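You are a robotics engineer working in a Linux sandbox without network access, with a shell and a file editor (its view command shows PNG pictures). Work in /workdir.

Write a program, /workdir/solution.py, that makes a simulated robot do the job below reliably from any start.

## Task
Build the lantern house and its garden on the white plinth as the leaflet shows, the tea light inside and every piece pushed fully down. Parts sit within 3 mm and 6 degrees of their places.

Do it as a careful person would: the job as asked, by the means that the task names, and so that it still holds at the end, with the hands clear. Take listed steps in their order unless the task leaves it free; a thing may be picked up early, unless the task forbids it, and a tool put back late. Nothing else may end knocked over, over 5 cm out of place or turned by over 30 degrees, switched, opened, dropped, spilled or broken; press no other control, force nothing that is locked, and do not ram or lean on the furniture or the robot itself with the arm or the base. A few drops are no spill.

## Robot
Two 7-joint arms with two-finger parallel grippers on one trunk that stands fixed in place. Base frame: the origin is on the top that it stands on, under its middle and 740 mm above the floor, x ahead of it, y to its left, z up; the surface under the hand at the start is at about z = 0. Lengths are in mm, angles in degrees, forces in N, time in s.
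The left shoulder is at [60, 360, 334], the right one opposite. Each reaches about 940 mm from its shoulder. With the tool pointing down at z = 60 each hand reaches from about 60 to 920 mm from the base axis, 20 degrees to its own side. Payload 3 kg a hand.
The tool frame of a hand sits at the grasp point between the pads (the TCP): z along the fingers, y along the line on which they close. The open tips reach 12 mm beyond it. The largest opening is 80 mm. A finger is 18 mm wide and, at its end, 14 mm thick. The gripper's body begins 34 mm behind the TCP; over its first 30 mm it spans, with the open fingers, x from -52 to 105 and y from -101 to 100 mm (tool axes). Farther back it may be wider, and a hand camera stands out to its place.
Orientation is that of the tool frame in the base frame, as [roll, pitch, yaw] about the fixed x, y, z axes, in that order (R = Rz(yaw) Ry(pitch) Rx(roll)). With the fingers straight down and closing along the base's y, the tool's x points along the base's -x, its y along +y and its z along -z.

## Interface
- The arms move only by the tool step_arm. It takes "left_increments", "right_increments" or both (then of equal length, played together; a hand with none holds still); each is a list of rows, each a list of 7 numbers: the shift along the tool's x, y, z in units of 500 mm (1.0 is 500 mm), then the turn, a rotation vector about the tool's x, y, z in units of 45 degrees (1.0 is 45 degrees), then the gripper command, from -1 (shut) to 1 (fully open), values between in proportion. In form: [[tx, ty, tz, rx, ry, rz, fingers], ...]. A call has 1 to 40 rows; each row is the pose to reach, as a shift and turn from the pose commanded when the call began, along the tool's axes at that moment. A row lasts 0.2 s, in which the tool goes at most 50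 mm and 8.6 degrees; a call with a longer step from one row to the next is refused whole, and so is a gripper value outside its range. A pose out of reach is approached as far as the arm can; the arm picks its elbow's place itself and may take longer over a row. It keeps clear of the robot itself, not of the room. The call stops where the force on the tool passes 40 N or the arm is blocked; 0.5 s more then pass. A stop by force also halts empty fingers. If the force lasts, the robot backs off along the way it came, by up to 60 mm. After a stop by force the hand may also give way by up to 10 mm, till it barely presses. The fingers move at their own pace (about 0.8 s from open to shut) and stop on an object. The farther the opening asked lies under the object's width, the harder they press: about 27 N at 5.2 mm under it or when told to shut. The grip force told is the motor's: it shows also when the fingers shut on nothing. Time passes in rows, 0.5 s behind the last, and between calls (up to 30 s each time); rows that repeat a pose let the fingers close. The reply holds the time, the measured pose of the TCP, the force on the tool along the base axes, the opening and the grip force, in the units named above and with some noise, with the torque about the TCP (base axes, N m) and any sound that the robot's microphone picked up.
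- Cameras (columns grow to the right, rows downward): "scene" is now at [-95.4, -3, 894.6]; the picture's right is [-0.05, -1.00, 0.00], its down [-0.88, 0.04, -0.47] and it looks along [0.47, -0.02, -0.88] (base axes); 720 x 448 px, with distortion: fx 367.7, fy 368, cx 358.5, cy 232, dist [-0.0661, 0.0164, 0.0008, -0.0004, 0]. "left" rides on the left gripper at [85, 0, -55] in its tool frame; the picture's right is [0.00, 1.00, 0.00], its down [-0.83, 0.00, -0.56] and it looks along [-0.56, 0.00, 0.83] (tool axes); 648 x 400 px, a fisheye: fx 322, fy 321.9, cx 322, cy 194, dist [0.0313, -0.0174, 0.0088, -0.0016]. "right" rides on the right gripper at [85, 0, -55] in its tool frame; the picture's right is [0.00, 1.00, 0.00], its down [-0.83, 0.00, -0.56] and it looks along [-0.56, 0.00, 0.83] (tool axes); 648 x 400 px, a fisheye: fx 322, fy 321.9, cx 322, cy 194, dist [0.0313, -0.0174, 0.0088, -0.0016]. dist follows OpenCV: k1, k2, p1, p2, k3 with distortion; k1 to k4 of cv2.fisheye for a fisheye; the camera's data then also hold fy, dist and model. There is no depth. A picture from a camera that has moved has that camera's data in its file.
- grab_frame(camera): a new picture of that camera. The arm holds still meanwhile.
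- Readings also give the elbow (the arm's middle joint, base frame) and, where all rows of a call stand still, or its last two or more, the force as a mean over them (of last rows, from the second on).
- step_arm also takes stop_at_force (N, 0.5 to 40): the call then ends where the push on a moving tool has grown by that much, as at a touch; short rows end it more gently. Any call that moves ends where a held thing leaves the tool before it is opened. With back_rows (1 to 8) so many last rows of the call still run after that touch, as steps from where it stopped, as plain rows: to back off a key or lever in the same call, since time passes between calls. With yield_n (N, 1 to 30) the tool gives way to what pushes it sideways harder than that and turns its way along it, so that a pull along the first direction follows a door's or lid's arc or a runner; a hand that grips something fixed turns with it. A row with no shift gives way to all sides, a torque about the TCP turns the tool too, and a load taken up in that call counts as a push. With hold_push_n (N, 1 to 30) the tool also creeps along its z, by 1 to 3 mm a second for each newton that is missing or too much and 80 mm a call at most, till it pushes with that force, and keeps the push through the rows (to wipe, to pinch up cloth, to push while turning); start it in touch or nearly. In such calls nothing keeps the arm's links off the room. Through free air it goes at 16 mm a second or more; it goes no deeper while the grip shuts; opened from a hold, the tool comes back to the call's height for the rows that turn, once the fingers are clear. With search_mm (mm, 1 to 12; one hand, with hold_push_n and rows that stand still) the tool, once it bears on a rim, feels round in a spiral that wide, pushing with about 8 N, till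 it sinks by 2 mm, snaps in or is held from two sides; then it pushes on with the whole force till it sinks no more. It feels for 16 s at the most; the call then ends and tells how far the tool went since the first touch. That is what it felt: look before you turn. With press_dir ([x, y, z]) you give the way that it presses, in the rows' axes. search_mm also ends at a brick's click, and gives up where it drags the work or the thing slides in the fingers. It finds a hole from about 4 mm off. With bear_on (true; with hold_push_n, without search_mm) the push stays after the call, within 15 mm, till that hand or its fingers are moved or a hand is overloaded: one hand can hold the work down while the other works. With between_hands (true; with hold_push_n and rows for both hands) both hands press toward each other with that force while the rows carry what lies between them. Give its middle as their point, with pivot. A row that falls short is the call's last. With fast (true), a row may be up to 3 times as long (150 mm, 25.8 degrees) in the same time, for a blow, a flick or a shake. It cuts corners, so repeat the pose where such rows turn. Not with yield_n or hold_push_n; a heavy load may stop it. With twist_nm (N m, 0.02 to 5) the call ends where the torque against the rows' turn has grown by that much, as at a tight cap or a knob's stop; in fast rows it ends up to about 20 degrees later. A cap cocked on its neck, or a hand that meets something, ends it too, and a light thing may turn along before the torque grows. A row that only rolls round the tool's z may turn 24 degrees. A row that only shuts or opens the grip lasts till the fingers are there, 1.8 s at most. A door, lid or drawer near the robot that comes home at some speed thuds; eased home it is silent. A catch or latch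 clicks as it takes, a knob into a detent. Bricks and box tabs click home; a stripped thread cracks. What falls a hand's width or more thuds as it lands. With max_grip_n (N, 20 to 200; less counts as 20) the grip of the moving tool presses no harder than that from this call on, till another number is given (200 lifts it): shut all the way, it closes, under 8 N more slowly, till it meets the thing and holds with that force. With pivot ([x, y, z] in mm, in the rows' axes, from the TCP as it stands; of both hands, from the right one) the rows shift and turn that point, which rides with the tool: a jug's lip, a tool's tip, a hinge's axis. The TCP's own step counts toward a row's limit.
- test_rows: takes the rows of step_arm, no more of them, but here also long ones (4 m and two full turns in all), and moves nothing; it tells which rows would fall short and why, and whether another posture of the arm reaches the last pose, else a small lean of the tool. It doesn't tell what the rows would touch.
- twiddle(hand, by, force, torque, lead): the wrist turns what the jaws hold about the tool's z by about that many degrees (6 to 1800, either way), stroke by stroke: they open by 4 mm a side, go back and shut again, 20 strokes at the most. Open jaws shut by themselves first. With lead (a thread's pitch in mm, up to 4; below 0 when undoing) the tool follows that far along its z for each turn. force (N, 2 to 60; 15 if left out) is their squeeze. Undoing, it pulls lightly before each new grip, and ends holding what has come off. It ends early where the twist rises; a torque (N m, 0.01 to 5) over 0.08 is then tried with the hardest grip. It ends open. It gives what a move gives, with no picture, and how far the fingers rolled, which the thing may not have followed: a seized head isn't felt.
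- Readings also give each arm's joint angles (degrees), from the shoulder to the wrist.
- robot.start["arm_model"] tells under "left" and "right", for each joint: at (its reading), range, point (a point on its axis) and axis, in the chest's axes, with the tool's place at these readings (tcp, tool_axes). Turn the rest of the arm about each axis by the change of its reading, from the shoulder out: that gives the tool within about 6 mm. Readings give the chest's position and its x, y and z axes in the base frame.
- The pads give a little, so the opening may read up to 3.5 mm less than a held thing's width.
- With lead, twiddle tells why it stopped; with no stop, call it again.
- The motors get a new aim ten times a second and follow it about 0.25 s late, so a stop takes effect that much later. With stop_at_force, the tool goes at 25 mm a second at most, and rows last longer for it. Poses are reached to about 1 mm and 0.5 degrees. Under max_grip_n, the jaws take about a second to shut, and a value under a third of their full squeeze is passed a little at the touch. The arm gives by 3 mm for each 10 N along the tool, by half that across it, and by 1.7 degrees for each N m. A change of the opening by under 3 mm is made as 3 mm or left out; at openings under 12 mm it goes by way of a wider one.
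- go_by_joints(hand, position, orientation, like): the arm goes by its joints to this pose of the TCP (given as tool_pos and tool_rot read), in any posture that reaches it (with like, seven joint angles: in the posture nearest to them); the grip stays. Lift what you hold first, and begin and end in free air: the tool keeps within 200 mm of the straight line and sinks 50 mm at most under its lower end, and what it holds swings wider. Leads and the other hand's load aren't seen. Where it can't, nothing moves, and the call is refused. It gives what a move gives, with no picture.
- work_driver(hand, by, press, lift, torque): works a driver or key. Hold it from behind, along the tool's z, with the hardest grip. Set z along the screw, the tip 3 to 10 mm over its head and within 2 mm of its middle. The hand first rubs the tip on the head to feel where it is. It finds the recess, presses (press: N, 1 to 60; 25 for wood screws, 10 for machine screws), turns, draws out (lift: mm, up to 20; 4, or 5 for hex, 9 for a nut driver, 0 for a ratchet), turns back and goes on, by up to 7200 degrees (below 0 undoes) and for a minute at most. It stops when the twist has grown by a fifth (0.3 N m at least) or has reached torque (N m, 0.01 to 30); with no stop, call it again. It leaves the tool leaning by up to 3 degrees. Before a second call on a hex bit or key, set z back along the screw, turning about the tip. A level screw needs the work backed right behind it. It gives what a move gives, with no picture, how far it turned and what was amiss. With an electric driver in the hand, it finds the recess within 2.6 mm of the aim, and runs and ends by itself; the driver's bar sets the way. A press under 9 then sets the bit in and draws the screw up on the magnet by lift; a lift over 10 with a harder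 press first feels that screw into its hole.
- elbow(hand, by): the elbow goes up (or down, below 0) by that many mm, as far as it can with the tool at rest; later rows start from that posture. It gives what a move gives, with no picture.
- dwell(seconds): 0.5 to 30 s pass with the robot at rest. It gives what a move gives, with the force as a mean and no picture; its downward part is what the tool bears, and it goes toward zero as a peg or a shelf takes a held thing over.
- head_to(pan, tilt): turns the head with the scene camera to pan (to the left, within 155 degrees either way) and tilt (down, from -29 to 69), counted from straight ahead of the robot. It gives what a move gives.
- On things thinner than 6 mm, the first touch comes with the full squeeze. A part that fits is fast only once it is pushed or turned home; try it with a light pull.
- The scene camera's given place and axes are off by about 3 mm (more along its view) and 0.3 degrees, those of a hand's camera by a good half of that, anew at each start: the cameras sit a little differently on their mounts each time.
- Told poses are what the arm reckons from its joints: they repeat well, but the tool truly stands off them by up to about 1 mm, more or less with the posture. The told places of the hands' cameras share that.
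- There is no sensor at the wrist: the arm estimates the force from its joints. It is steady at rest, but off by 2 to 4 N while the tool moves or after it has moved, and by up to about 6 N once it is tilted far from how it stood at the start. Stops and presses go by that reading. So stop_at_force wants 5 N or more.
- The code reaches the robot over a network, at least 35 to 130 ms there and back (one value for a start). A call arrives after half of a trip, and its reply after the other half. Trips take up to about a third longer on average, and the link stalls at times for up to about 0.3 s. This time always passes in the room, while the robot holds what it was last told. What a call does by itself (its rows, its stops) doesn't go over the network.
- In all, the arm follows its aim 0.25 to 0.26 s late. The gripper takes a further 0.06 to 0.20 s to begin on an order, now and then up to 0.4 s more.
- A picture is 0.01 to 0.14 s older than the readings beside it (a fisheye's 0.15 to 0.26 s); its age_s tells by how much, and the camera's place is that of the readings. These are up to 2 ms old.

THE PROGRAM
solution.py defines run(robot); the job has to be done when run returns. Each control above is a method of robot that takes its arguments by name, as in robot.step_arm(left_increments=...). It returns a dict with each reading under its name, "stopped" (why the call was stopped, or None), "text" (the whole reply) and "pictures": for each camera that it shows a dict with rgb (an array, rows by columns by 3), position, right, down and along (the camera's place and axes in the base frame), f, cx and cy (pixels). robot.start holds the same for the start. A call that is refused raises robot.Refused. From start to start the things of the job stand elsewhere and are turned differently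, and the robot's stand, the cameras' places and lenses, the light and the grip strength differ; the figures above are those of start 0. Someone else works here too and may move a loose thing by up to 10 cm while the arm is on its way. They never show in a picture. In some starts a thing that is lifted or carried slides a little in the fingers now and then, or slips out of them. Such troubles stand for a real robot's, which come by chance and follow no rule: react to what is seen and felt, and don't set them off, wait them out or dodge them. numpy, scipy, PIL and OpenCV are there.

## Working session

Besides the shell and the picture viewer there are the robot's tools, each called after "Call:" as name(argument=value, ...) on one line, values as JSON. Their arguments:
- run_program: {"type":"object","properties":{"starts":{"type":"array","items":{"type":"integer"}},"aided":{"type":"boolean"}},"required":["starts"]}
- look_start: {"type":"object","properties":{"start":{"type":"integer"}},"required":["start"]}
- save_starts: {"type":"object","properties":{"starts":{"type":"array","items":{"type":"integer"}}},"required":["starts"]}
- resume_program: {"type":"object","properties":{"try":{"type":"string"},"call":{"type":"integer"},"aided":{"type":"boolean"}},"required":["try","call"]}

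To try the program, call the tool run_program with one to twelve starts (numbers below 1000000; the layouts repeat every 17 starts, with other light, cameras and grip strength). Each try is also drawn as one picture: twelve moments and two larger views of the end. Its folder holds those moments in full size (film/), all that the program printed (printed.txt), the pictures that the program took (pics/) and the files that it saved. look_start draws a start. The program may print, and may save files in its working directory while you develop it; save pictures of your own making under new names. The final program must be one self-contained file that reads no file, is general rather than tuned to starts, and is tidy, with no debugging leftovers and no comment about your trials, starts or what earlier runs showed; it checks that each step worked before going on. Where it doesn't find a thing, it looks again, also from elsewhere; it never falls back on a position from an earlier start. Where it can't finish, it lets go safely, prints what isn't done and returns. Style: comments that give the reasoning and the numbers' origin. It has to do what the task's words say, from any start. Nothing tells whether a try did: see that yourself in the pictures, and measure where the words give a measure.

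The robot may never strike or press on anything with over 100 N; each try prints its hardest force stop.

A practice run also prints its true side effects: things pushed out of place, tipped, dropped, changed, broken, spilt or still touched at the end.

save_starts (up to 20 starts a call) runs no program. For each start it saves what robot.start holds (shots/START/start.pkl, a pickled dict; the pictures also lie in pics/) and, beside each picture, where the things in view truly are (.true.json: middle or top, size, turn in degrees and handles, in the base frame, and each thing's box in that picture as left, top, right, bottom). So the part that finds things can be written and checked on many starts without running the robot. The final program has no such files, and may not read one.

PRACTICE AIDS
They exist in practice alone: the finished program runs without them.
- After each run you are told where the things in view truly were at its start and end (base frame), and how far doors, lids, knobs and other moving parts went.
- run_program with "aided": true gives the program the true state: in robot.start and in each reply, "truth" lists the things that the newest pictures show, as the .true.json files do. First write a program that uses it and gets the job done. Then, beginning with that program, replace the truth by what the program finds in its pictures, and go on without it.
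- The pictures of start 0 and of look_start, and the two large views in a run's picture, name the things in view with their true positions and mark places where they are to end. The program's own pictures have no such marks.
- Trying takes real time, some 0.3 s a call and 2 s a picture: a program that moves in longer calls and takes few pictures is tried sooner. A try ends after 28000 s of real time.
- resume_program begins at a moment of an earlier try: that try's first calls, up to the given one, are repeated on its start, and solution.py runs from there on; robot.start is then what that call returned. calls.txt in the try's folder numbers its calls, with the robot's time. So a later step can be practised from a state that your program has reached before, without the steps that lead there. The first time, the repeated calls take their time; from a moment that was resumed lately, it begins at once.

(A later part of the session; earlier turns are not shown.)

```bash
cd /workdir; cat dev/mk.sh dev/final.sh; wc -l dev/*.py; awk '{ $1=""; $2=""; $3=""; print }' runs/049_start1034/calls.txt | sort | uniq -c | sort -rn | head -30; grep -n -i "force\|stop" runs/049_start1034/calls.txt | head -60
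```

```text
#!/bin/bash
cd /workdir; cat dev/a_head.py dev/b_kit.py dev/c_view.py dev/c_fit.py dev/c_room.py dev/d_motion.py dev/e_job.py dev/x_truth.py dev/x_log.py "$@" > solution.py; python3 -c "import solution" && wc -l solution.py
#!/bin/bash
cd /workdir; cat dev/a_head.py dev/b_kit.py dev/c_view.py dev/c_fit.py dev/c_room.py dev/d_motion.py dev/e_job.py | grep -v "# DEV$" > solution.py; python3 -B -c "import solution" && wc -l solution.py
    94 dev/a_head.py
   307 dev/b_kit.py
    51 dev/base0.py
   216 dev/c_fit.py
   243 dev/c_room.py
   157 dev/c_view.py
   479 dev/d_motion.py
    10 dev/e1.py
    30 dev/e2.py
    35 dev/e3.py
    23 dev/e4.py
    62 dev/e5.py
    39 dev/e6.py
    12 dev/e7.py
     6 dev/e7b.py
    29 dev/e8.py
    15 dev/e9.py
   791 dev/e_job.py
    17 dev/ins.py
   147 dev/off.py
     8 dev/sub.py
     9 dev/t1.py
    14 dev/t_find.py
    31 dev/t_hold.py
    26 dev/t_hold2.py
    22 dev/t_loc.py
    20 dev/t_mc.py
    41 dev/t_replay.py
    79 dev/t_sim.py
    20 dev/t_why.py
    45 dev/vis.py
    29 dev/x_aid.py
    16 dev/x_aided.py
    16 dev/x_drop.py
   118 dev/x_log.py
    13 dev/x_onestep.py
    14 dev/x_resume.py
    17 dev/x_truth.py
  3301 total
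    318    go_by_joints
    256    step_arm
    218    grab_frame
    188    dwell
     14    test_rows
      1    head_to
```

View /workdir/runs/049_start1034/film.png

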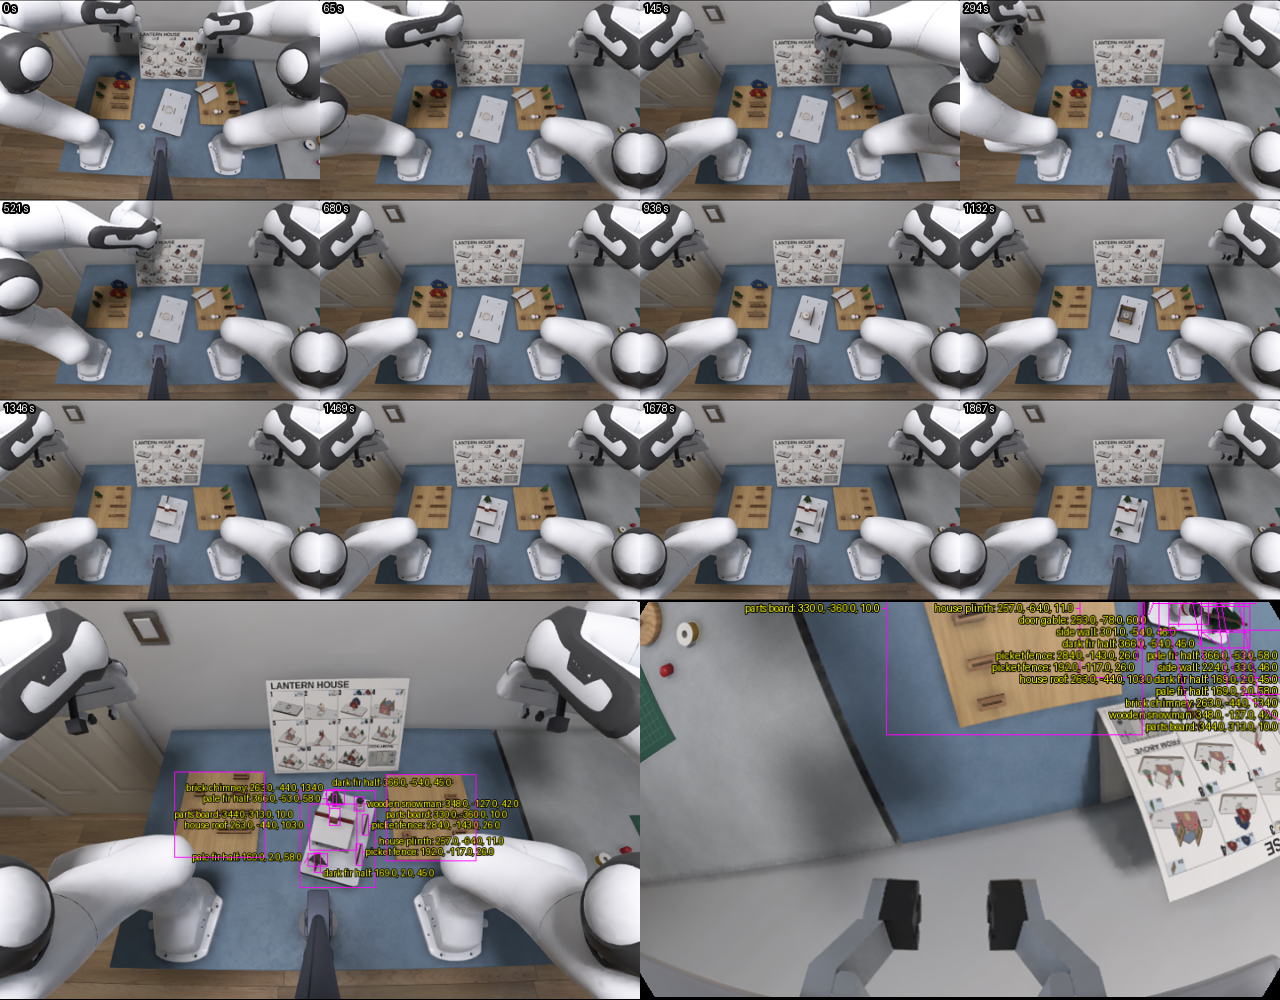

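```bash
cd /workdir; cat dev/a_head.py dev/c_room.py
```

```text
"""Builds the lantern house and its garden on the plinth, in the leaflet's order."""
import contextlib
import copy
import itertools
from dataclasses import dataclass, replace

import cv2
import numpy as np
from scipy.spatial import cKDTree
from scipy.spatial.transform import Rotation


class Trouble(Exception):
    """A step did not work; the caller looks again and retries, or gives up."""


# ---------------------------------------------------------------------------
# Poses: 4 x 4 matrices, in mm and degrees
# ---------------------------------------------------------------------------

def pose(x=0.0, y=0.0, z=0.0, roll=0.0, pitch=0.0, yaw=0.0):
    result = np.eye(4)
    result[:3, :3] = Rotation.from_euler("xyz", [roll, pitch, yaw], degrees=True).as_matrix()
    result[:3, 3] = x, y, z
    return result


def frame(origin, z_axis, x_towards):
    """The pose at origin with this z axis and its x as near to x_towards as can be."""
    result = np.eye(4)
    result[:3, 2] = unit(z_axis)
    result[:3, 1] = unit(np.cross(z_axis, x_towards))
    result[:3, 0] = np.cross(result[:3, 1], result[:3, 2])
    result[:3, 3] = origin
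    return result


def twist(step):
    """The pose for a shift and a rotation vector (six numbers), or a stack of such."""
    step = np.array(step, float)
    result = np.tile(np.eye(4), step.shape[:-1] + (1, 1))
    result[..., :3, :3] = Rotation.from_rotvec(step[..., 3:], degrees=True).as_matrix()
    result[..., :3, 3] = step[..., :3]
    return result


def between(start, end):
    """The shift and rotation vector, in start's axes, that lead from start to end."""
    change = inverse(start) @ end
    return np.r_[change[:3, 3], Rotation.from_matrix(change[:3, :3]).as_rotvec(degrees=True)]


def apart(start, end):
    """Distance and angle between two poses."""
    step = between(start, end)
    return norm(step[:3]), norm(step[3:])


def strides(start, end, pace):
    """Poses along the straight way to the end, at most pace mm and 6 degrees apart as far as 40 of them allow."""
    distance, angle = apart(start, end)
    count = int(min(39, max(distance / pace, angle / 6))) + 1
    return list(start @ twist(np.outer(np.arange(1, count + 1) / count, between(start, end))))


def apply(transform, points):
    """Transforms points (n x 3) by one pose or by a stack of poses."""
    return np.asarray(points) @ np.swapaxes(transform[..., :3, :3], -1, -2) + transform[..., None, :3, 3]


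def spot(transform, point):
    return transform[:3, :3] @ point + transform[:3, 3]


def raised(transform, height):
    return pose(z=height) @ transform


def heading(transform):
    return np.degrees(np.arctan2(transform[1, 0], transform[0, 0]))


def lean(transform):
    """The angle between a pose's z axis and the vertical."""
    return np.degrees(np.arccos(np.clip(transform[2, 2], -1, 1)))


def unit(vectors):
    return vectors / (norm(vectors, axis=-1, keepdims=True) + 1e-12)


inverse, norm = np.linalg.inv, np.linalg.norm
DOWN = pose(pitch=180)  # the tool with its fingers straight down
RANDOM = np.random.default_rng(0)


# ---------------------------------------------------------------------------
# The room: what stands where, and how it is found
# ---------------------------------------------------------------------------

# Doubts about a pose: shift along x, y, z in mm, then turn about them in degrees.
ON_TABLE = (4, 4, 0.1, 0.03, 0.03, 2)
AT_REST = (4, 4, 1.5, 2, 2, 5)
ASKEW = (4, 4, 4, 6, 6, 6)
CELL = 4  # of the map of all that the arms can reach
GROUND = np.stack(np.meshgrid(np.arange(-100, 900, CELL), np.arange(-800, 800, CELL), [0], indexing="ij"), -1)[:, :, 0]


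def cells(points):
    cell = np.clip((points[..., :2] - GROUND[0, 0, :2]) / CELL + 0.5, 0, np.array(GROUND.shape[:2]) - 1).astype(int)
    return cell[..., 0], cell[..., 1]


class Thing:
    def __init__(self, kind, base=None, place=None):
        self.kind, self.shape, self.name = kind, kind.shape, kind.name
        self.pose = None                      # None while it is lost
        self.base, self.place = base, place   # the board or plinth that it sits in, and where
        self.held = False

    @property
    def centre(self):
        return spot(self.pose, self.shape.centre)

    @property
    def points(self):
        return apply(self.pose, self.shape.sparse)


class Room:
    def __init__(self):
        self.plinth, self.leaflet = Thing(PLINTH), Thing(LEAFLET)
        self.boards = [Thing(kind) for kind, _ in BOARDS]
        self.bases = [self.plinth, *self.boards, self.leaflet]
        self.parts = [Thing(kind, base, pose(x, y, 8, yaw=90))
                      for base, (_, holders) in zip(self.boards, BOARDS) for kind, x, y, _ in holders]
        self.parts += [Thing(kind) for kind in (ROOF, SNOWMAN, CHIMNEY, TEA_LIGHT)]
        self.table = np.ones(GROUND.shape[:2], bool)
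        self.inland = np.ones(GROUND.shape[:2])  # how far each cell lies within the table's edge
        # Until the table has been seen, the hands keep above the tallest thing, the leaflet.
        self.floor, self.wall = 280.0, np.inf
        self.head = np.eye(4)

    def known(self, but=()):
        return [thing for thing in self.bases + self.parts if thing.pose is not None and thing not in but]

    def riders(self, base):
        return [part for part in self.parts if part.base is base]

    def points(self):
        return np.vstack([apply(self.head, HEAD)] + [thing.points for thing in self.known() if not thing.held])

    def fine_points(self, but, place, radius):
        things = [apply(thing.pose, thing.shape.dense) for thing in self.known([but])]
        if self.leaflet.pose is not None:
            things.append(apply(self.leaflet.pose, LEAFLET_FOOT.dense))
        points = np.vstack([apply(self.head, HEAD), FEET, *things])
        return points[norm(points - place, axis=1) < radius]

    def inside(self, points):
        """How far points are above the table and short of the wall behind it."""
        return np.minimum(points[..., 2] - self.floor, self.wall - points[..., 0])

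    def from_edge(self, points):
        return self.inland[cells(points)]

    def on_table(self, points):
        return self.table[cells(points)]

    def possible(self, thing):
        """False in its twin's place, off the table and behind the leaflet, whose print shows the parts too."""
        if thing in self.parts and self.leaflet.pose is not None:
            _, y, z = spot(inverse(self.leaflet.pose @ SHEET), thing.centre)
            if (z < 0 and abs(y) < 210 + z / 3) or not self.on_table(thing.centre):
                return False
        return all(twin.kind is not thing.kind or norm(twin.centre - thing.centre) > 4 for twin in self.known([thing]))

    def settled(self, thing, poses, at_rest):
        """The poses raised out of the table, the boards and the plinth; at rest, also lowered onto them."""
        corners = apply(poses, thing.shape.corners)
        ground = np.zeros(corners.shape[:2])
        for base, top in zip(self.bases, (18, 8, 8)):
            if base.pose is not None and thing in self.parts:
                over = np.abs(apply(inverse(base.pose), corners)) < base.shape.corners.max(0)
                ground[over[..., 0] & over[..., 1]] = top
        poses[:, 2, 3] -= (corners[..., 2] - ground).min(1, initial=np.inf if at_rest else 0)
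        return poses

    def backdrops(self, views, without):
        return [Drawing(view, self, self.known(without)) for view in views]

    def find_table(self, view):
        """The table is the oblong round the large blue areas, less the robot's stands; the wall is at its far edge."""
        index = view.camera.index(view.project(GROUND))
        visible = Drawing(view, self, []).depth[index] > norm(GROUND - view.eye, axis=-1) - 20
        blue = cv2.GaussianBlur(view.match[(*index, MATERIALS.index("table"))] * visible, (0, 0), 2) > 0.6
        blue = cv2.morphologyEx(np.uint8(blue), cv2.MORPH_OPEN, np.ones((9, 9)))
        _, labels, stats, _ = cv2.connectedComponentsWithStats(blue)
        large = (labels > 0) & (stats[labels, cv2.CC_STAT_AREA] * CELL ** 2 > 150 ** 2)
        if not large.any():
            raise Trouble("the table is not in sight")
        corners = cv2.boxPoints(cv2.minAreaRect(cv2.findNonZero(np.uint8(large))))
        top = cv2.fillConvexPoly(np.zeros(large.shape, np.uint8), np.int32(corners.round()), 1)
        self.inland = CELL * cv2.distanceTransform(np.pad(top, 1), cv2.DIST_L2, 5)[1:-1, 1:-1]
        self.wall = GROUND[top.sum(1) * CELL > 600, 0, 0].max(initial=500)
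        for outline in STANDS:
            cv2.fillPoly(top, [np.int32(cells(np.array(outline))[::-1]).T.copy()], 0)
        self.table = top > 0

    def seeds(self, kind, backdrops, heights):
        """Places over the table where the kind's colours show and nothing known explains them, the likeliest first."""
        places, votes = GROUND[:, :, None] + np.outer(heights, [0, 0, 1]), 0
        blur = max(kind.shape.radius / 2.5, 14) / CELL
        for backdrop in backdrops:
            view = backdrop.view
            index = view.camera.index(view.project(places))
            visible = self.table[..., None] & (backdrop.depth[index] > norm(places - view.eye, axis=-1) - 20)
            rival = backdrop.match(index)
            signs = [visible * np.maximum(view.match[(*index, MATERIALS.index(name))] - rival, 0)
                     for name in kind.telltales]
            # A patch of the kind's size counts, a much wider one does not.
            blobs = [cv2.GaussianBlur(sign, (0, 0), blur) - cv2.GaussianBlur(sign, (0, 0), 2.5 * blur)
                     for sign in signs]
            votes = votes + np.prod(np.maximum(blobs, 0) + 0.002, 0).reshape(visible.shape) ** (1 / len(signs))
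        places, votes, seeds = places[self.table].reshape(-1, 3), votes[self.table].ravel(), []
        for _ in range(4):
            seeds.append(places[votes.argmax()])
            votes[norm(places[:, :2] - seeds[-1][:2], axis=1) < kind.shape.radius + 15] = 0
        return seeds

    def guesses(self, thing, patches, backdrops, at_rest):
        """The likeliest few, unlike each other, of many ways that the thing could lie round the seeds."""
        kind, count = thing.kind, 900 if at_rest else 6000
        steps, guesses = RANDOM.normal(size=(count, 6)) * (5 + kind.shape.radius / 7), []
        if at_rest:
            steps[:, 3:] = np.linspace([0, 0, -180], [0, 0, 180], count)
            rests = np.resize([pose(roll=roll, pitch=pitch) for roll, pitch in kind.rests], (count, 4, 4))
            seeds = zip(self.seeds(kind, backdrops, [min(kind.shape.centre[2] + 4, 25)]), (4, 2, 2, 1))
        else:
            steps[:, 3:] = Rotation.from_quat(RANDOM.normal(size=(count, 4))).as_rotvec(degrees=True)
            rests, seeds = np.eye(4), zip(self.seeds(kind, backdrops, range(10, 140, 18)), (10, 2))
        for seed, share in seeds:
            poses, chosen = pose(*seed) @ twist(steps) @ rests @ pose(*-kind.shape.centre), []
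            poses = self.settled(thing, poses, at_rest)
            gains = patches.gain(poses, backdrops) - ~self.on_table(poses[:, :3, 3])
            for i in np.argsort(-gains)[:60]:
                if len(chosen) < share and all(kind.apart(poses[i], other)[1] > 45 for other in chosen):
                    chosen.append(poses[i])
            guesses += chosen
        return guesses

    def locate(self, thing, views, anywhere=False):
        """Gives a thing the pose that fits the views best, near its last one or anywhere, and tells how well."""
        riders, last, loose = self.riders(thing), thing.pose, thing in self.parts
        backdrops = self.backdrops(views, [thing] + riders)
        shapes = [(thing.shape, np.eye(4))] + [(rider.shape, rider.place) for rider in riders]
        patches, results = Patches(shapes, 450), []

        def consider(guess, spread=None, at_rest=True):
            if spread:
                guess = climb(patches, backdrops, guess, pose(*spot(guess, thing.shape.centre)), spread,
                              lambda poses: self.settled(thing, poses, at_rest))
            thing.pose = guess
            self.carry_riders(thing)
            doubt = (AT_REST if at_rest else ASKEW) if loose else ON_TABLE
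            verdict = fit([backdrop.with_things(riders) for backdrop in backdrops],
                          {thing: (pose(*thing.centre), doubt)})[thing]
            if not self.possible(thing):
                verdict.edges = 0
            results.append((verdict.merit + 10 * patches.gain(thing.pose, backdrops) / len(views), verdict, thing.pose))
            results.sort(key=lambda result: (not result[1].good, -result[0]))

        def unsure():
            return not results[0][1].good or results[0][1].edges < 0.75

        shift = 3 + thing.shape.radius / 15
        if last is not None:
            consider(last if loose else pose(*last[:2, 3], yaw=heading(last)))
            if unsure():
                consider(last, (5, 5, 0, 0, 0, 3), not loose)
        if anywhere:
            tilt = 12 * (thing.shape.radius < 45) + 4 * loose  # a part may lie over a board's edge
            for guess in self.guesses(thing, Patches(shapes, 160), backdrops, at_rest=True):
                consider(guess, (shift, shift, 0, tilt, tilt, 12))
            if loose and len(views) > 1 and unsure():  # one that has fallen may lean on anything
                for guess in self.guesses(thing, Patches(shapes, 160), backdrops, at_rest=False):
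                    consider(guess, (shift, shift, shift, 14, 14, 14), at_rest=False)
                for _, _, guess in results[:3]:
                    consider(guess, (3, 3, 3, 6, 6, 6), at_rest=False)
            if thing.kind in (PLINTH, CHIMNEY):  # these look much alike when turned
                consider(results[0][2] @ pose(yaw=180 / thing.kind.turns))
        self.results = results  # DEV
        _, verdict, thing.pose = results[0]
        if thing.kind.turns > 2:  # a round part that lies is gripped from its x side
            thing.pose = frame(thing.pose[:3, 3], thing.pose[:3, 2], [0.05, 0, 1])
        self.carry_riders(thing)
        return verdict

    def remeasure(self, thing, views, anywhere=False):
        """Tells whether the views show a thing; only then is its pose changed."""
        last = thing.pose
        found = self.locate(thing, views, anywhere).good
        thing.pose = thing.pose if found else last
        self.carry_riders(thing)
        return found

    def stays(self, thing, views):
        """False if a thing should show in the views and does not. From afar, thin parts show few of their edges."""
        verdict = judge(thing, self.backdrops(views, [thing]))
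        return verdict.seen < 0.4 or verdict.edges > (0.3 if thing in self.parts else 0.5)

    def sits(self, part, views):
        """Whether a part sits in its place, by a little less than the 3 mm and 6 degrees allowed; None if unclear."""
        base = part.base
        self.remeasure(base, views)
        backdrops = self.backdrops(views, [part, base])

        def measure(doubt):
            return fit(backdrops, {part: (pose(*part.centre), doubt), base: (base.pose, ON_TABLE)})[part], part.pose

        # It is taken to stand upright and fully down, unless another pose fits clearly better.
        verdict, measured = measure(ON_TABLE)
        if verdict.edges < 0.75 and self.remeasure(part, views):
            free = measure(AT_REST)
            if free[0].edges > verdict.edges + 0.08:
                verdict, measured = free
        self.carry_riders(base)
        distance, angle = part.kind.apart(measured, part.pose)
        self.last = verdict, between(part.pose, measured), distance  # DEV
        if verdict.good:
            part.pose = measured
            return bool(distance < 2.5 and angle < 5)
        return False if verdict.seen > 0.4 and verdict.edges < 0.4 else None

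    def carry_riders(self, base):
        for rider in self.riders(base):
            rider.pose = None if base.pose is None else base.pose @ rider.place
```

```bash
cd /workdir; sed -n 1,330p dev/d_motion.py
```

```text
# ---------------------------------------------------------------------------
# The arms: kinematics, clearance and motion
# ---------------------------------------------------------------------------

KEEP_OFF = 9  # the robot halts a hand 9 to 30 mm short of the balls that stand for its links here


def hand_boxes(opening):
    """The hand as boxes (low corner, high corner) in the tool frame.

    The outer bounds are the gripper's stated ones; how they split into body,
    side box and camera is measured in a side view of the hand.
    """
    half = opening / 2
    return np.array([
        [[-9.5, half, -8], [9.5, half + 15, 12]], [[-9.5, -half - 15, -8], [9.5, -half, 12]],      # tips
        [[-10.5, half + 2, -34], [10.5, half + 27, -8]], [[-10.5, -half - 27, -34], [10.5, -half - 2, -8]],
        [[-22, -102, -135], [22, 102, -34]],     # body, with the flange's knob and cable
        [[-52, -22, -86], [-22, 22, -40]],       # box on the body's back
        [[62, -22, -90], [112, 22, -36]],        # camera
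        [[22, -12, -106], [90, 12, -62]],        # its bracket
        [[-45, -45, -160], [45, 45, -106]]], float)  # flange


def box_gap(boxes, points, enough=15):
    """The least distance from any of the points to any of the boxes, counted up to what is enough."""
    points = np.ascontiguousarray(points.T)
    low, high = boxes[:, 0, :, None], boxes[:, 1, :, None]
    points = np.compress(((points > low.min(0) - enough) & (points < high.max(0) + enough)).all(0), points, 1)
    beyond = np.maximum(np.maximum(low - points, points - high), 0)
    return np.sqrt((beyond ** 2).sum(1).min(initial=enough ** 2))


def box_points(boxes, spacing):
    """Points on the surfaces of boxes."""
    clouds = []
    for low, high in np.asarray(boxes, float):
        steps = [np.linspace(a, b, int(np.ceil((b - a) / spacing)) + 1) for a, b in zip(low, high)]
        grid = np.stack(np.meshgrid(*steps), -1).reshape(-1, 3)
        clouds.append(grid[((grid == low) | (grid == high)).any(1)])
    return np.vstack(clouds)


def drum_points(x, y, radius, height):
    """Points on the side of an upright cylinder."""
    return [(*point, z) for z in range(0, height + 1, 10) for point in circle(x, y, radius, radius)]


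# The head's motor, bracket, mast and camera, which turn with its pan, as the cameras see them.
HEAD_BOXES = np.array([[[-36, -36, 0], [36, 36, 88]], [[-140, -30, 87], [79, 30, 110]],
                       [[-80, -25, 110], [20, 25, 400]], [[-170, -60, 400], [-10, 60, 950]]])
HEAD = np.vstack([box_points(HEAD_BOXES, 10), drum_points(0, 0, 50, 50)])
# The outlines of the stands of the arms and of the head, as the scene camera sees them.
STANDS = [[(-95, y + 65), (-95, y - 65), (60, y - 95), *circle(60, y, 74, 5, -50, 50), (60, y + 95)]
          for y in (360, -360)] + [circle(0, 0, 48, 12)]
# The space round each arm's foot that the robot itself keeps its hands out of, as test_rows tells it.
FEET = np.array([point for y in (354, -354) for x, radius, height in ((66, 97, 120), (-30, 85, 80), (62, 70, 300))
                 for point in drum_points(x, y, radius, height)])


def box_shape(boxes):
    return Shape([face for low, high in boxes for face in prism(
        oblong(*(low + high)[:2] / 2, *(high - low)[:2]), low[2], high[2], "unknown")], 50)


# The robot's own parts, as they hide things in a picture.
HEAD_SHAPE, FINGER_SHAPE = box_shape(HEAD_BOXES[:3]), box_shape(hand_boxes(0)[[0, 2]])
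BODY_SHAPE, HAND_SHAPE = box_shape(hand_boxes(0)[4:5]), box_shape(hand_boxes(0)[4:])
STANDS_SHAPE = Shape([face for outline in STANDS for face in prism(outline, 0, 40, "unknown")], 50)
DISC_SHAPE = Shape(prism(circle(0, 0, 1, 14), -1, 0, "unknown")[:1])


class Chain:
    """Kinematics of one arm, for many postures at once, from robot.start["arm_model"]."""

    def __init__(self, model, chest):
        self.at = np.array(model["at"])
        self.low, self.high = np.array(model["range"]).T
        self.point = apply(chest, model["point"])
        self.axis = unit(np.array(model["axis"]) @ chest[:3, :3].T)
        self.tool = chest @ frame(model["tcp"], np.array(model["tool_axes"][2]), model["tool_axes"][0])
        self.skew = np.cross(np.eye(3), self.axis[:, None])
        # The links as balls (link, centre, radius). The forearm's slim half runs on the arm's inner side.
        shoulder, _, upper, elbow, wrist, _, flange = self.point
        inner = -self.axis[5] * np.sign(shoulder[1])
        back = self.axis[4] * np.sign(self.axis[4] @ (elbow - wrist))
        balls = [(0, shoulder - [0, 0, drop], radius) for drop, radius in ((310, 100), (240, 78), (170, 68), (100, 72))]
        balls += [(0, shoulder + side * self.axis[1], 68) for side in (-65, 0, 65)]
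        balls += [(2, shoulder + share * (upper - shoulder), 68) for share in (0.3, 0.55, 0.8)]
        balls += [(3, elbow + side * self.axis[3], 65) for side in (-50, 50)]
        balls += [(4, wrist + along * back + out * inner, radius) for along, out, radius in (
            (320, 0, 62), (230, 0, 62), (150, 50, 55), (75, 85, 48), (0, 75, 58), (0, 0, 55))]
        balls += [(5, flange - up * self.tool[:3, 2], 55) for up in (55, 100, 140)]
        self.ball_link, self.ball_centre, self.ball_radius = (np.array(column) for column in zip(*balls))

    def links(self, postures):
        """How each link has moved from the model's posture (n x 7 x 4 x 4)."""
        angle = np.radians(np.atleast_2d(postures) - self.at)[..., None, None]
        turn = np.eye(3) + np.sin(angle) * self.skew + (1 - np.cos(angle)) * (self.skew @ self.skew)
        links = np.zeros(turn.shape[:2] + (4, 4))
        links[..., :3, :3], links[..., 3, 3] = turn, 1
        links[..., :3, 3] = self.point - (turn @ self.point[..., None])[..., 0]
        for joint in range(1, 7):
            links[:, joint] = links[:, joint - 1] @ links[:, joint]
        return links

    def tools(self, postures):
        return self.links(postures)[:, 6] @ self.tool

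    def balls(self, postures):
        links = self.links(postures)[:, self.ball_link]
        return (links[..., :3, :3] @ self.ball_centre[..., None])[..., 0] + links[..., :3, 3]

    def solve(self, goal, postures, rounds):
        """Damped least squares from each posture; gives the postures and which of them reach the goal."""
        for _ in range(rounds):
            links = self.links(postures)
            tools = links[:, 6] @ self.tool
            axes = (links[..., :3, :3] @ self.axis[..., None])[..., 0]
            points = (links[..., :3, :3] @ self.point[..., None])[..., 0] + links[..., :3, 3]
            # 300 mm of shift weigh as much as a radian of turn.
            jacobian = np.concatenate([np.cross(axes, tools[:, None, :3, 3] - points) / 300, axes], -1)
            turn = Rotation.from_matrix(goal[:3, :3] @ np.swapaxes(tools[:, :3, :3], 1, 2)).as_rotvec()
            error = np.c_[(goal[:3, 3] - tools[:, :3, 3]) / 300, turn]
            if np.abs(error).max() < 1e-4:
                break
            for _ in range(2):  # the second pass does without the joints that press on a limit
                square = np.swapaxes(jacobian, 1, 2) @ jacobian + 1e-3 * np.eye(6)
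                step = np.degrees(jacobian @ np.linalg.solve(square, error[..., None]))[..., 0]
                jacobian = jacobian * ~(((postures <= self.low + 1) & (step < 0))
                                        | ((postures >= self.high - 1) & (step > 0)))[..., None]
            step /= np.maximum(1, np.abs(step).max(1, keepdims=True) / 25)
            postures = np.clip(postures + step, self.low + 1, self.high - 1)
        return postures, norm(error, axis=1) < 2e-3

    def strain(self, postures):
        """A cost that grows near joint limits, with a stretched arm and with a twisted one."""
        room = np.minimum(postures - self.low, self.high - postures)
        return (np.exp(-room / 7).sum(1) * 6 + np.exp(-(postures[:, 3] - 30) / 10) * 4
                + np.clip((18 - postures[:, 5]) / 5, 0, 5) + (postures[:, 2] / 90) ** 2 + (postures[:, 4] / 140) ** 2)


class Arm:
    """One arm: its readings, what it holds, and moves that keep clear of what the room holds."""

    def __init__(self, robot, name, room):
        self.robot, self.name, self.room = robot, name, room
        axes = np.array(robot.start["chest axes"])
        self.chain = Chain(robot.start["arm_model"][name], frame(robot.start["chest position"], axes[2], axes[0]))
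        self.side = np.sign(self.chain.point[0, 1])
        self.other = None
        self.load = None       # the thing in the fingers
        self.hold = None       # its pose in the tool frame
        self.grip_width = 0.0  # its width between the pads
        self.tries = 0         # to seat it with this grip
        self.claims = []       # postures that it is about to take
        self.missed = []       # poses that it has failed to reach; later plans shun them
        self.read(robot.start)
        self.opening = min(self.width, 80.0)  # as commanded
        camera = robot.start["pictures"][name]
        self.mount = inverse(self.tool) @ frame(camera["position"], np.array(camera["along"]), camera["right"])
        # Parked, the arm hides next to nothing from the scene camera. With a load it waits lower and farther in.
        self.parked, self.waiting = (
            self.chain.solve(pose(380, y * self.side, z, yaw=15 * self.side) @ DOWN,
                             np.array([[0.0, -10, 0, 125, 0, 60, 0]]), 40)[0][0] for y, z in ((470, 400), (300, 290)))
        self.found = np.tile(self.parked, (4, 1))  # the latest postures that took a wide search

    def read(self, reply):
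        self.reply = reply  # DEV
        held = self.load is not None and self.grips()  # a part that slips out is remembered where it left the hand
        self.tool = pose(*reply[self.name + "_tool_pos"], *reply[self.name + "_tool_rot"])
        self.posture = np.array(reply[self.name + "_joint angles"])
        self.force = np.array(reply[self.name + "_contact_force"])  # DEV
        self.width = reply[self.name + "_width"]
        if held:
            self.load.pose = self.tool @ self.hold

    @contextlib.contextmanager
    def supposing(self, **changes):
        """Plans made within take the arm to be in another state."""
        if "posture" in changes:
            changes["tool"] = self.chain.tools(changes["posture"])[0]
        before = {name: getattr(self, name) for name in changes}
        vars(self).update(changes)
        try:
            yield
        finally:
            vars(self).update(before)

    def call(self, control, **arguments):
        reply = control(**arguments)
        self.read(reply)
        self.other.read(reply)
        return reply["stopped"]

    def shapes(self, eye, own_camera):
        """The arm as placed shapes for a drawing; each ball of the links is a disc that faces the eye."""
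        shapes = [(BODY_SHAPE if own_camera else HAND_SHAPE, self.tool)]
        shapes += [(FINGER_SHAPE, self.tool @ pose(yaw=yaw) @ pose(y=self.width / 2)) for yaw in (0, 180)]
        for centre, radius in zip(self.chain.balls(self.posture)[0], 1.15 * self.chain.ball_radius):
            shapes.append((DISC_SHAPE, frame(centre, eye - centre, [1, 2, 3]) @ np.diag([radius] * 3 + [1])))
        return shapes

    # Straight moves

    def rows(self, goals):
        steps = [between(self.tool, goal) / [500, 500, 500, 45, 45, 45] for goal in goals]
        return {self.name + "_increments": [[*step.tolist(), float(self.opening / 40 - 1)] for step in steps]}

    def follow(self, goals, **options):
        """One row per pose; gives the reason if the call was stopped."""
        return self.call(self.robot.step_arm, **self.rows(goals), **options)

    def line(self, goal, pace=25.0, **options):
        return self.follow(strides(self.tool, goal, pace), **options)

    def rehearse(self, goal):
        """Asks the robot whether it would go straight there and back, as it picks its elbow's place itself."""
        rows = self.rows(strides(self.tool, goal, 10) + strides(goal, self.tool, 10))
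        if "fall short" in self.robot.test_rows(**rows)["text"]:
            self.missed += [self.tool, goal]
            raise Trouble(f"the {self.name} arm would not get all the way")

    def move(self, goal, pace=25.0):
        """A straight move through free air, checked."""
        self.check(goal, self.line(goal, pace))

    def check(self, goal, stopped):
        distance, angle = apart(self.tool, goal)
        if stopped or distance > 6 or angle > 3:
            self.missed += [] if stopped else [goal]
            raise Trouble(f"the {self.name} arm did not arrive ({stopped or 'out of reach'})")

    def fingers(self, opening, **options):
        self.opening = float(np.clip(opening, 0, 80))
        self.follow([self.tool], **options)

    def grips(self):
        """Whether the opening fits the held part: the pads give by up to 3.5 mm, and shut they read 0."""
        return max(0.8, self.grip_width - 4.5) < self.width < self.grip_width + 4

    def check_grip(self):
        if not self.grips():
            raise Trouble(f"the {self.load.name} has slipped out of the fingers")

    def forget_load(self):
        part, self.load = self.load, None
        part.held = False
        return part

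    # Planned moves

    def obstacles(self, with_other=True):
        """Points on the room's things and the other hand, and the other arm's balls with their radii."""
        other = self.other
        postures = np.array([other.posture] + other.claims if with_other else [other.parked])
        points = np.vstack([self.room.points(), *apply(other.chain.tools(postures), other.outline())])
        return cKDTree(points), np.vstack(other.chain.balls(postures)), np.tile(other.chain.ball_radius, len(postures))

    def hand_gap(self, tools, obstacles):
        """The free distance round the hand and its load in each pose."""
        tree, balls, radii = obstacles
        hand = apply(tools, self.outline())
        return np.min([tree.query(hand, distance_upper_bound=60)[0], self.room.inside(hand),
                       (distances(hand, balls) - radii).min(2) - KEEP_OFF], (0, 2))

    def body_gap(self, postures, obstacles):
        """The free distance round the links in each posture, and between the hand and the robot itself."""
        chain, (tree, theirs, their_radii) = self.chain, obstacles
        balls, radii = chain.balls(postures), chain.ball_radius
        hand = apply(chain.tools(postures), self.outline())
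        moving, trunk, foot = chain.ball_link >= 2, chain.ball_link <= 2, chain.ball_link == 0
        near = np.min([tree.query(balls[:, moving], distance_upper_bound=130)[0], self.room.inside(balls[:, moving]),
                       (distances(balls[:, moving], theirs) - their_radii).min(2)], 0) - radii[moving]
        # The forearm passes close by the arm's own foot in many good postures, so that gap counts fourfold.
        forearm = distances(balls[:, -7:-4], balls[:, foot]) - radii[-7:-4, None] - radii[foot]
        return np.min([near.min(1) - KEEP_OFF, 4 * forearm.min((1, 2)),
                       (distances(hand, theirs) - their_radii).min((1, 2)) - KEEP_OFF,
                       (distances(hand, balls[:, trunk]) - radii[trunk]).min((1, 2)) - KEEP_OFF,
                       (distances(balls[:, -4:], balls[:, trunk]) - radii[trunk]).min((1, 2)) - 55 - KEEP_OFF], 0)

    def outline(self):
        """Points on the hand and its load, in the tool frame."""
        points = box_points(hand_boxes(self.width), 30)
        return points if self.load is None else np.vstack([points, apply(self.hold, self.load.shape.sparse)])

    def way_in(self, goals):
        """These poses, led in from straight above, from where the hand and its load have 28 mm of room."""
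        above = np.array([raised(goals[0], height) for height in range(0, 181, 20)])
        tree, balls, _ = self.obstacles()
        gaps = self.hand_gap(above, (tree, balls, 0))  # going up gains nothing on the other arm
        top = np.argmax(gaps >= min(28, gaps.max() - 3))
        return list(above[top:0:-3]) + goals

    def best_posture(self, goals, margin=4.0):
        """(cost, posture at the first pose) for running straight through these poses; the cost may be endless."""
        chain, obstacles, best = self.chain, self.obstacles(), (np.inf, None)
        if self.hand_gap(goals[0][None], obstacles)[0] < margin:
            return best
        run = goals[:1] + [tool for start, end in zip(goals, goals[1:]) for tool in strides(start, end, 35)]
        reach = goals[-1][:3, 3] - chain.point[0]
        usual = [np.degrees(np.arctan2(reach[1], reach[0])) * chain.axis[0, 2], 10, 0, 125, 0, 50, -45]
        for count, spread in ((48, 1), (96, 1.8)):
            seeds = usual + RANDOM.normal(size=(count, 7)) * spread * [45, 30, 45, 20, 55, 25, 90]
            # A posture that was hard to find for a plan has to be found again when the plan is carried out.
            seeds[:5] = self.posture, *self.found[np.argsort(np.abs(
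                (chain.tools(self.found) - goals[0]) / [1, 1, 1, 200]).sum((1, 2)))[:4]]
            # The last pose is the tightest, so the postures are found there and followed back.
            postures, reached = chain.solve(goals[-1], np.clip(seeds, chain.low, chain.high), 30)
            best = min(best, self.follow_back(run, postures[reached], obstacles, margin), key=lambda result: result[0])
            if best[0] < 8 or not reached.any():
                break
        if best[0] < np.inf and spread > 1:
            self.found = np.vstack([best[1], self.found[:200]])
        return best

    def follow_back(self, goals, postures, obstacles, margin):
        costs = np.zeros(len(postures))
        for goal in goals[::-1]:
            if len(postures):
                before = postures
                postures, free = self.chain.solve(goal, postures, 8)
                gaps = self.body_gap(postures, obstacles)
                costs = np.maximum(costs, self.chain.strain(postures) + np.abs(postures - before).max(1) / 60
                                   + np.maximum(22 - gaps, 0) / 4 + np.maximum(8 - gaps, 0))
                free &= gaps > (margin if goal is goals[0] else 2)
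                postures, costs = postures[free], costs[free]
        if len(postures) == 0:
```

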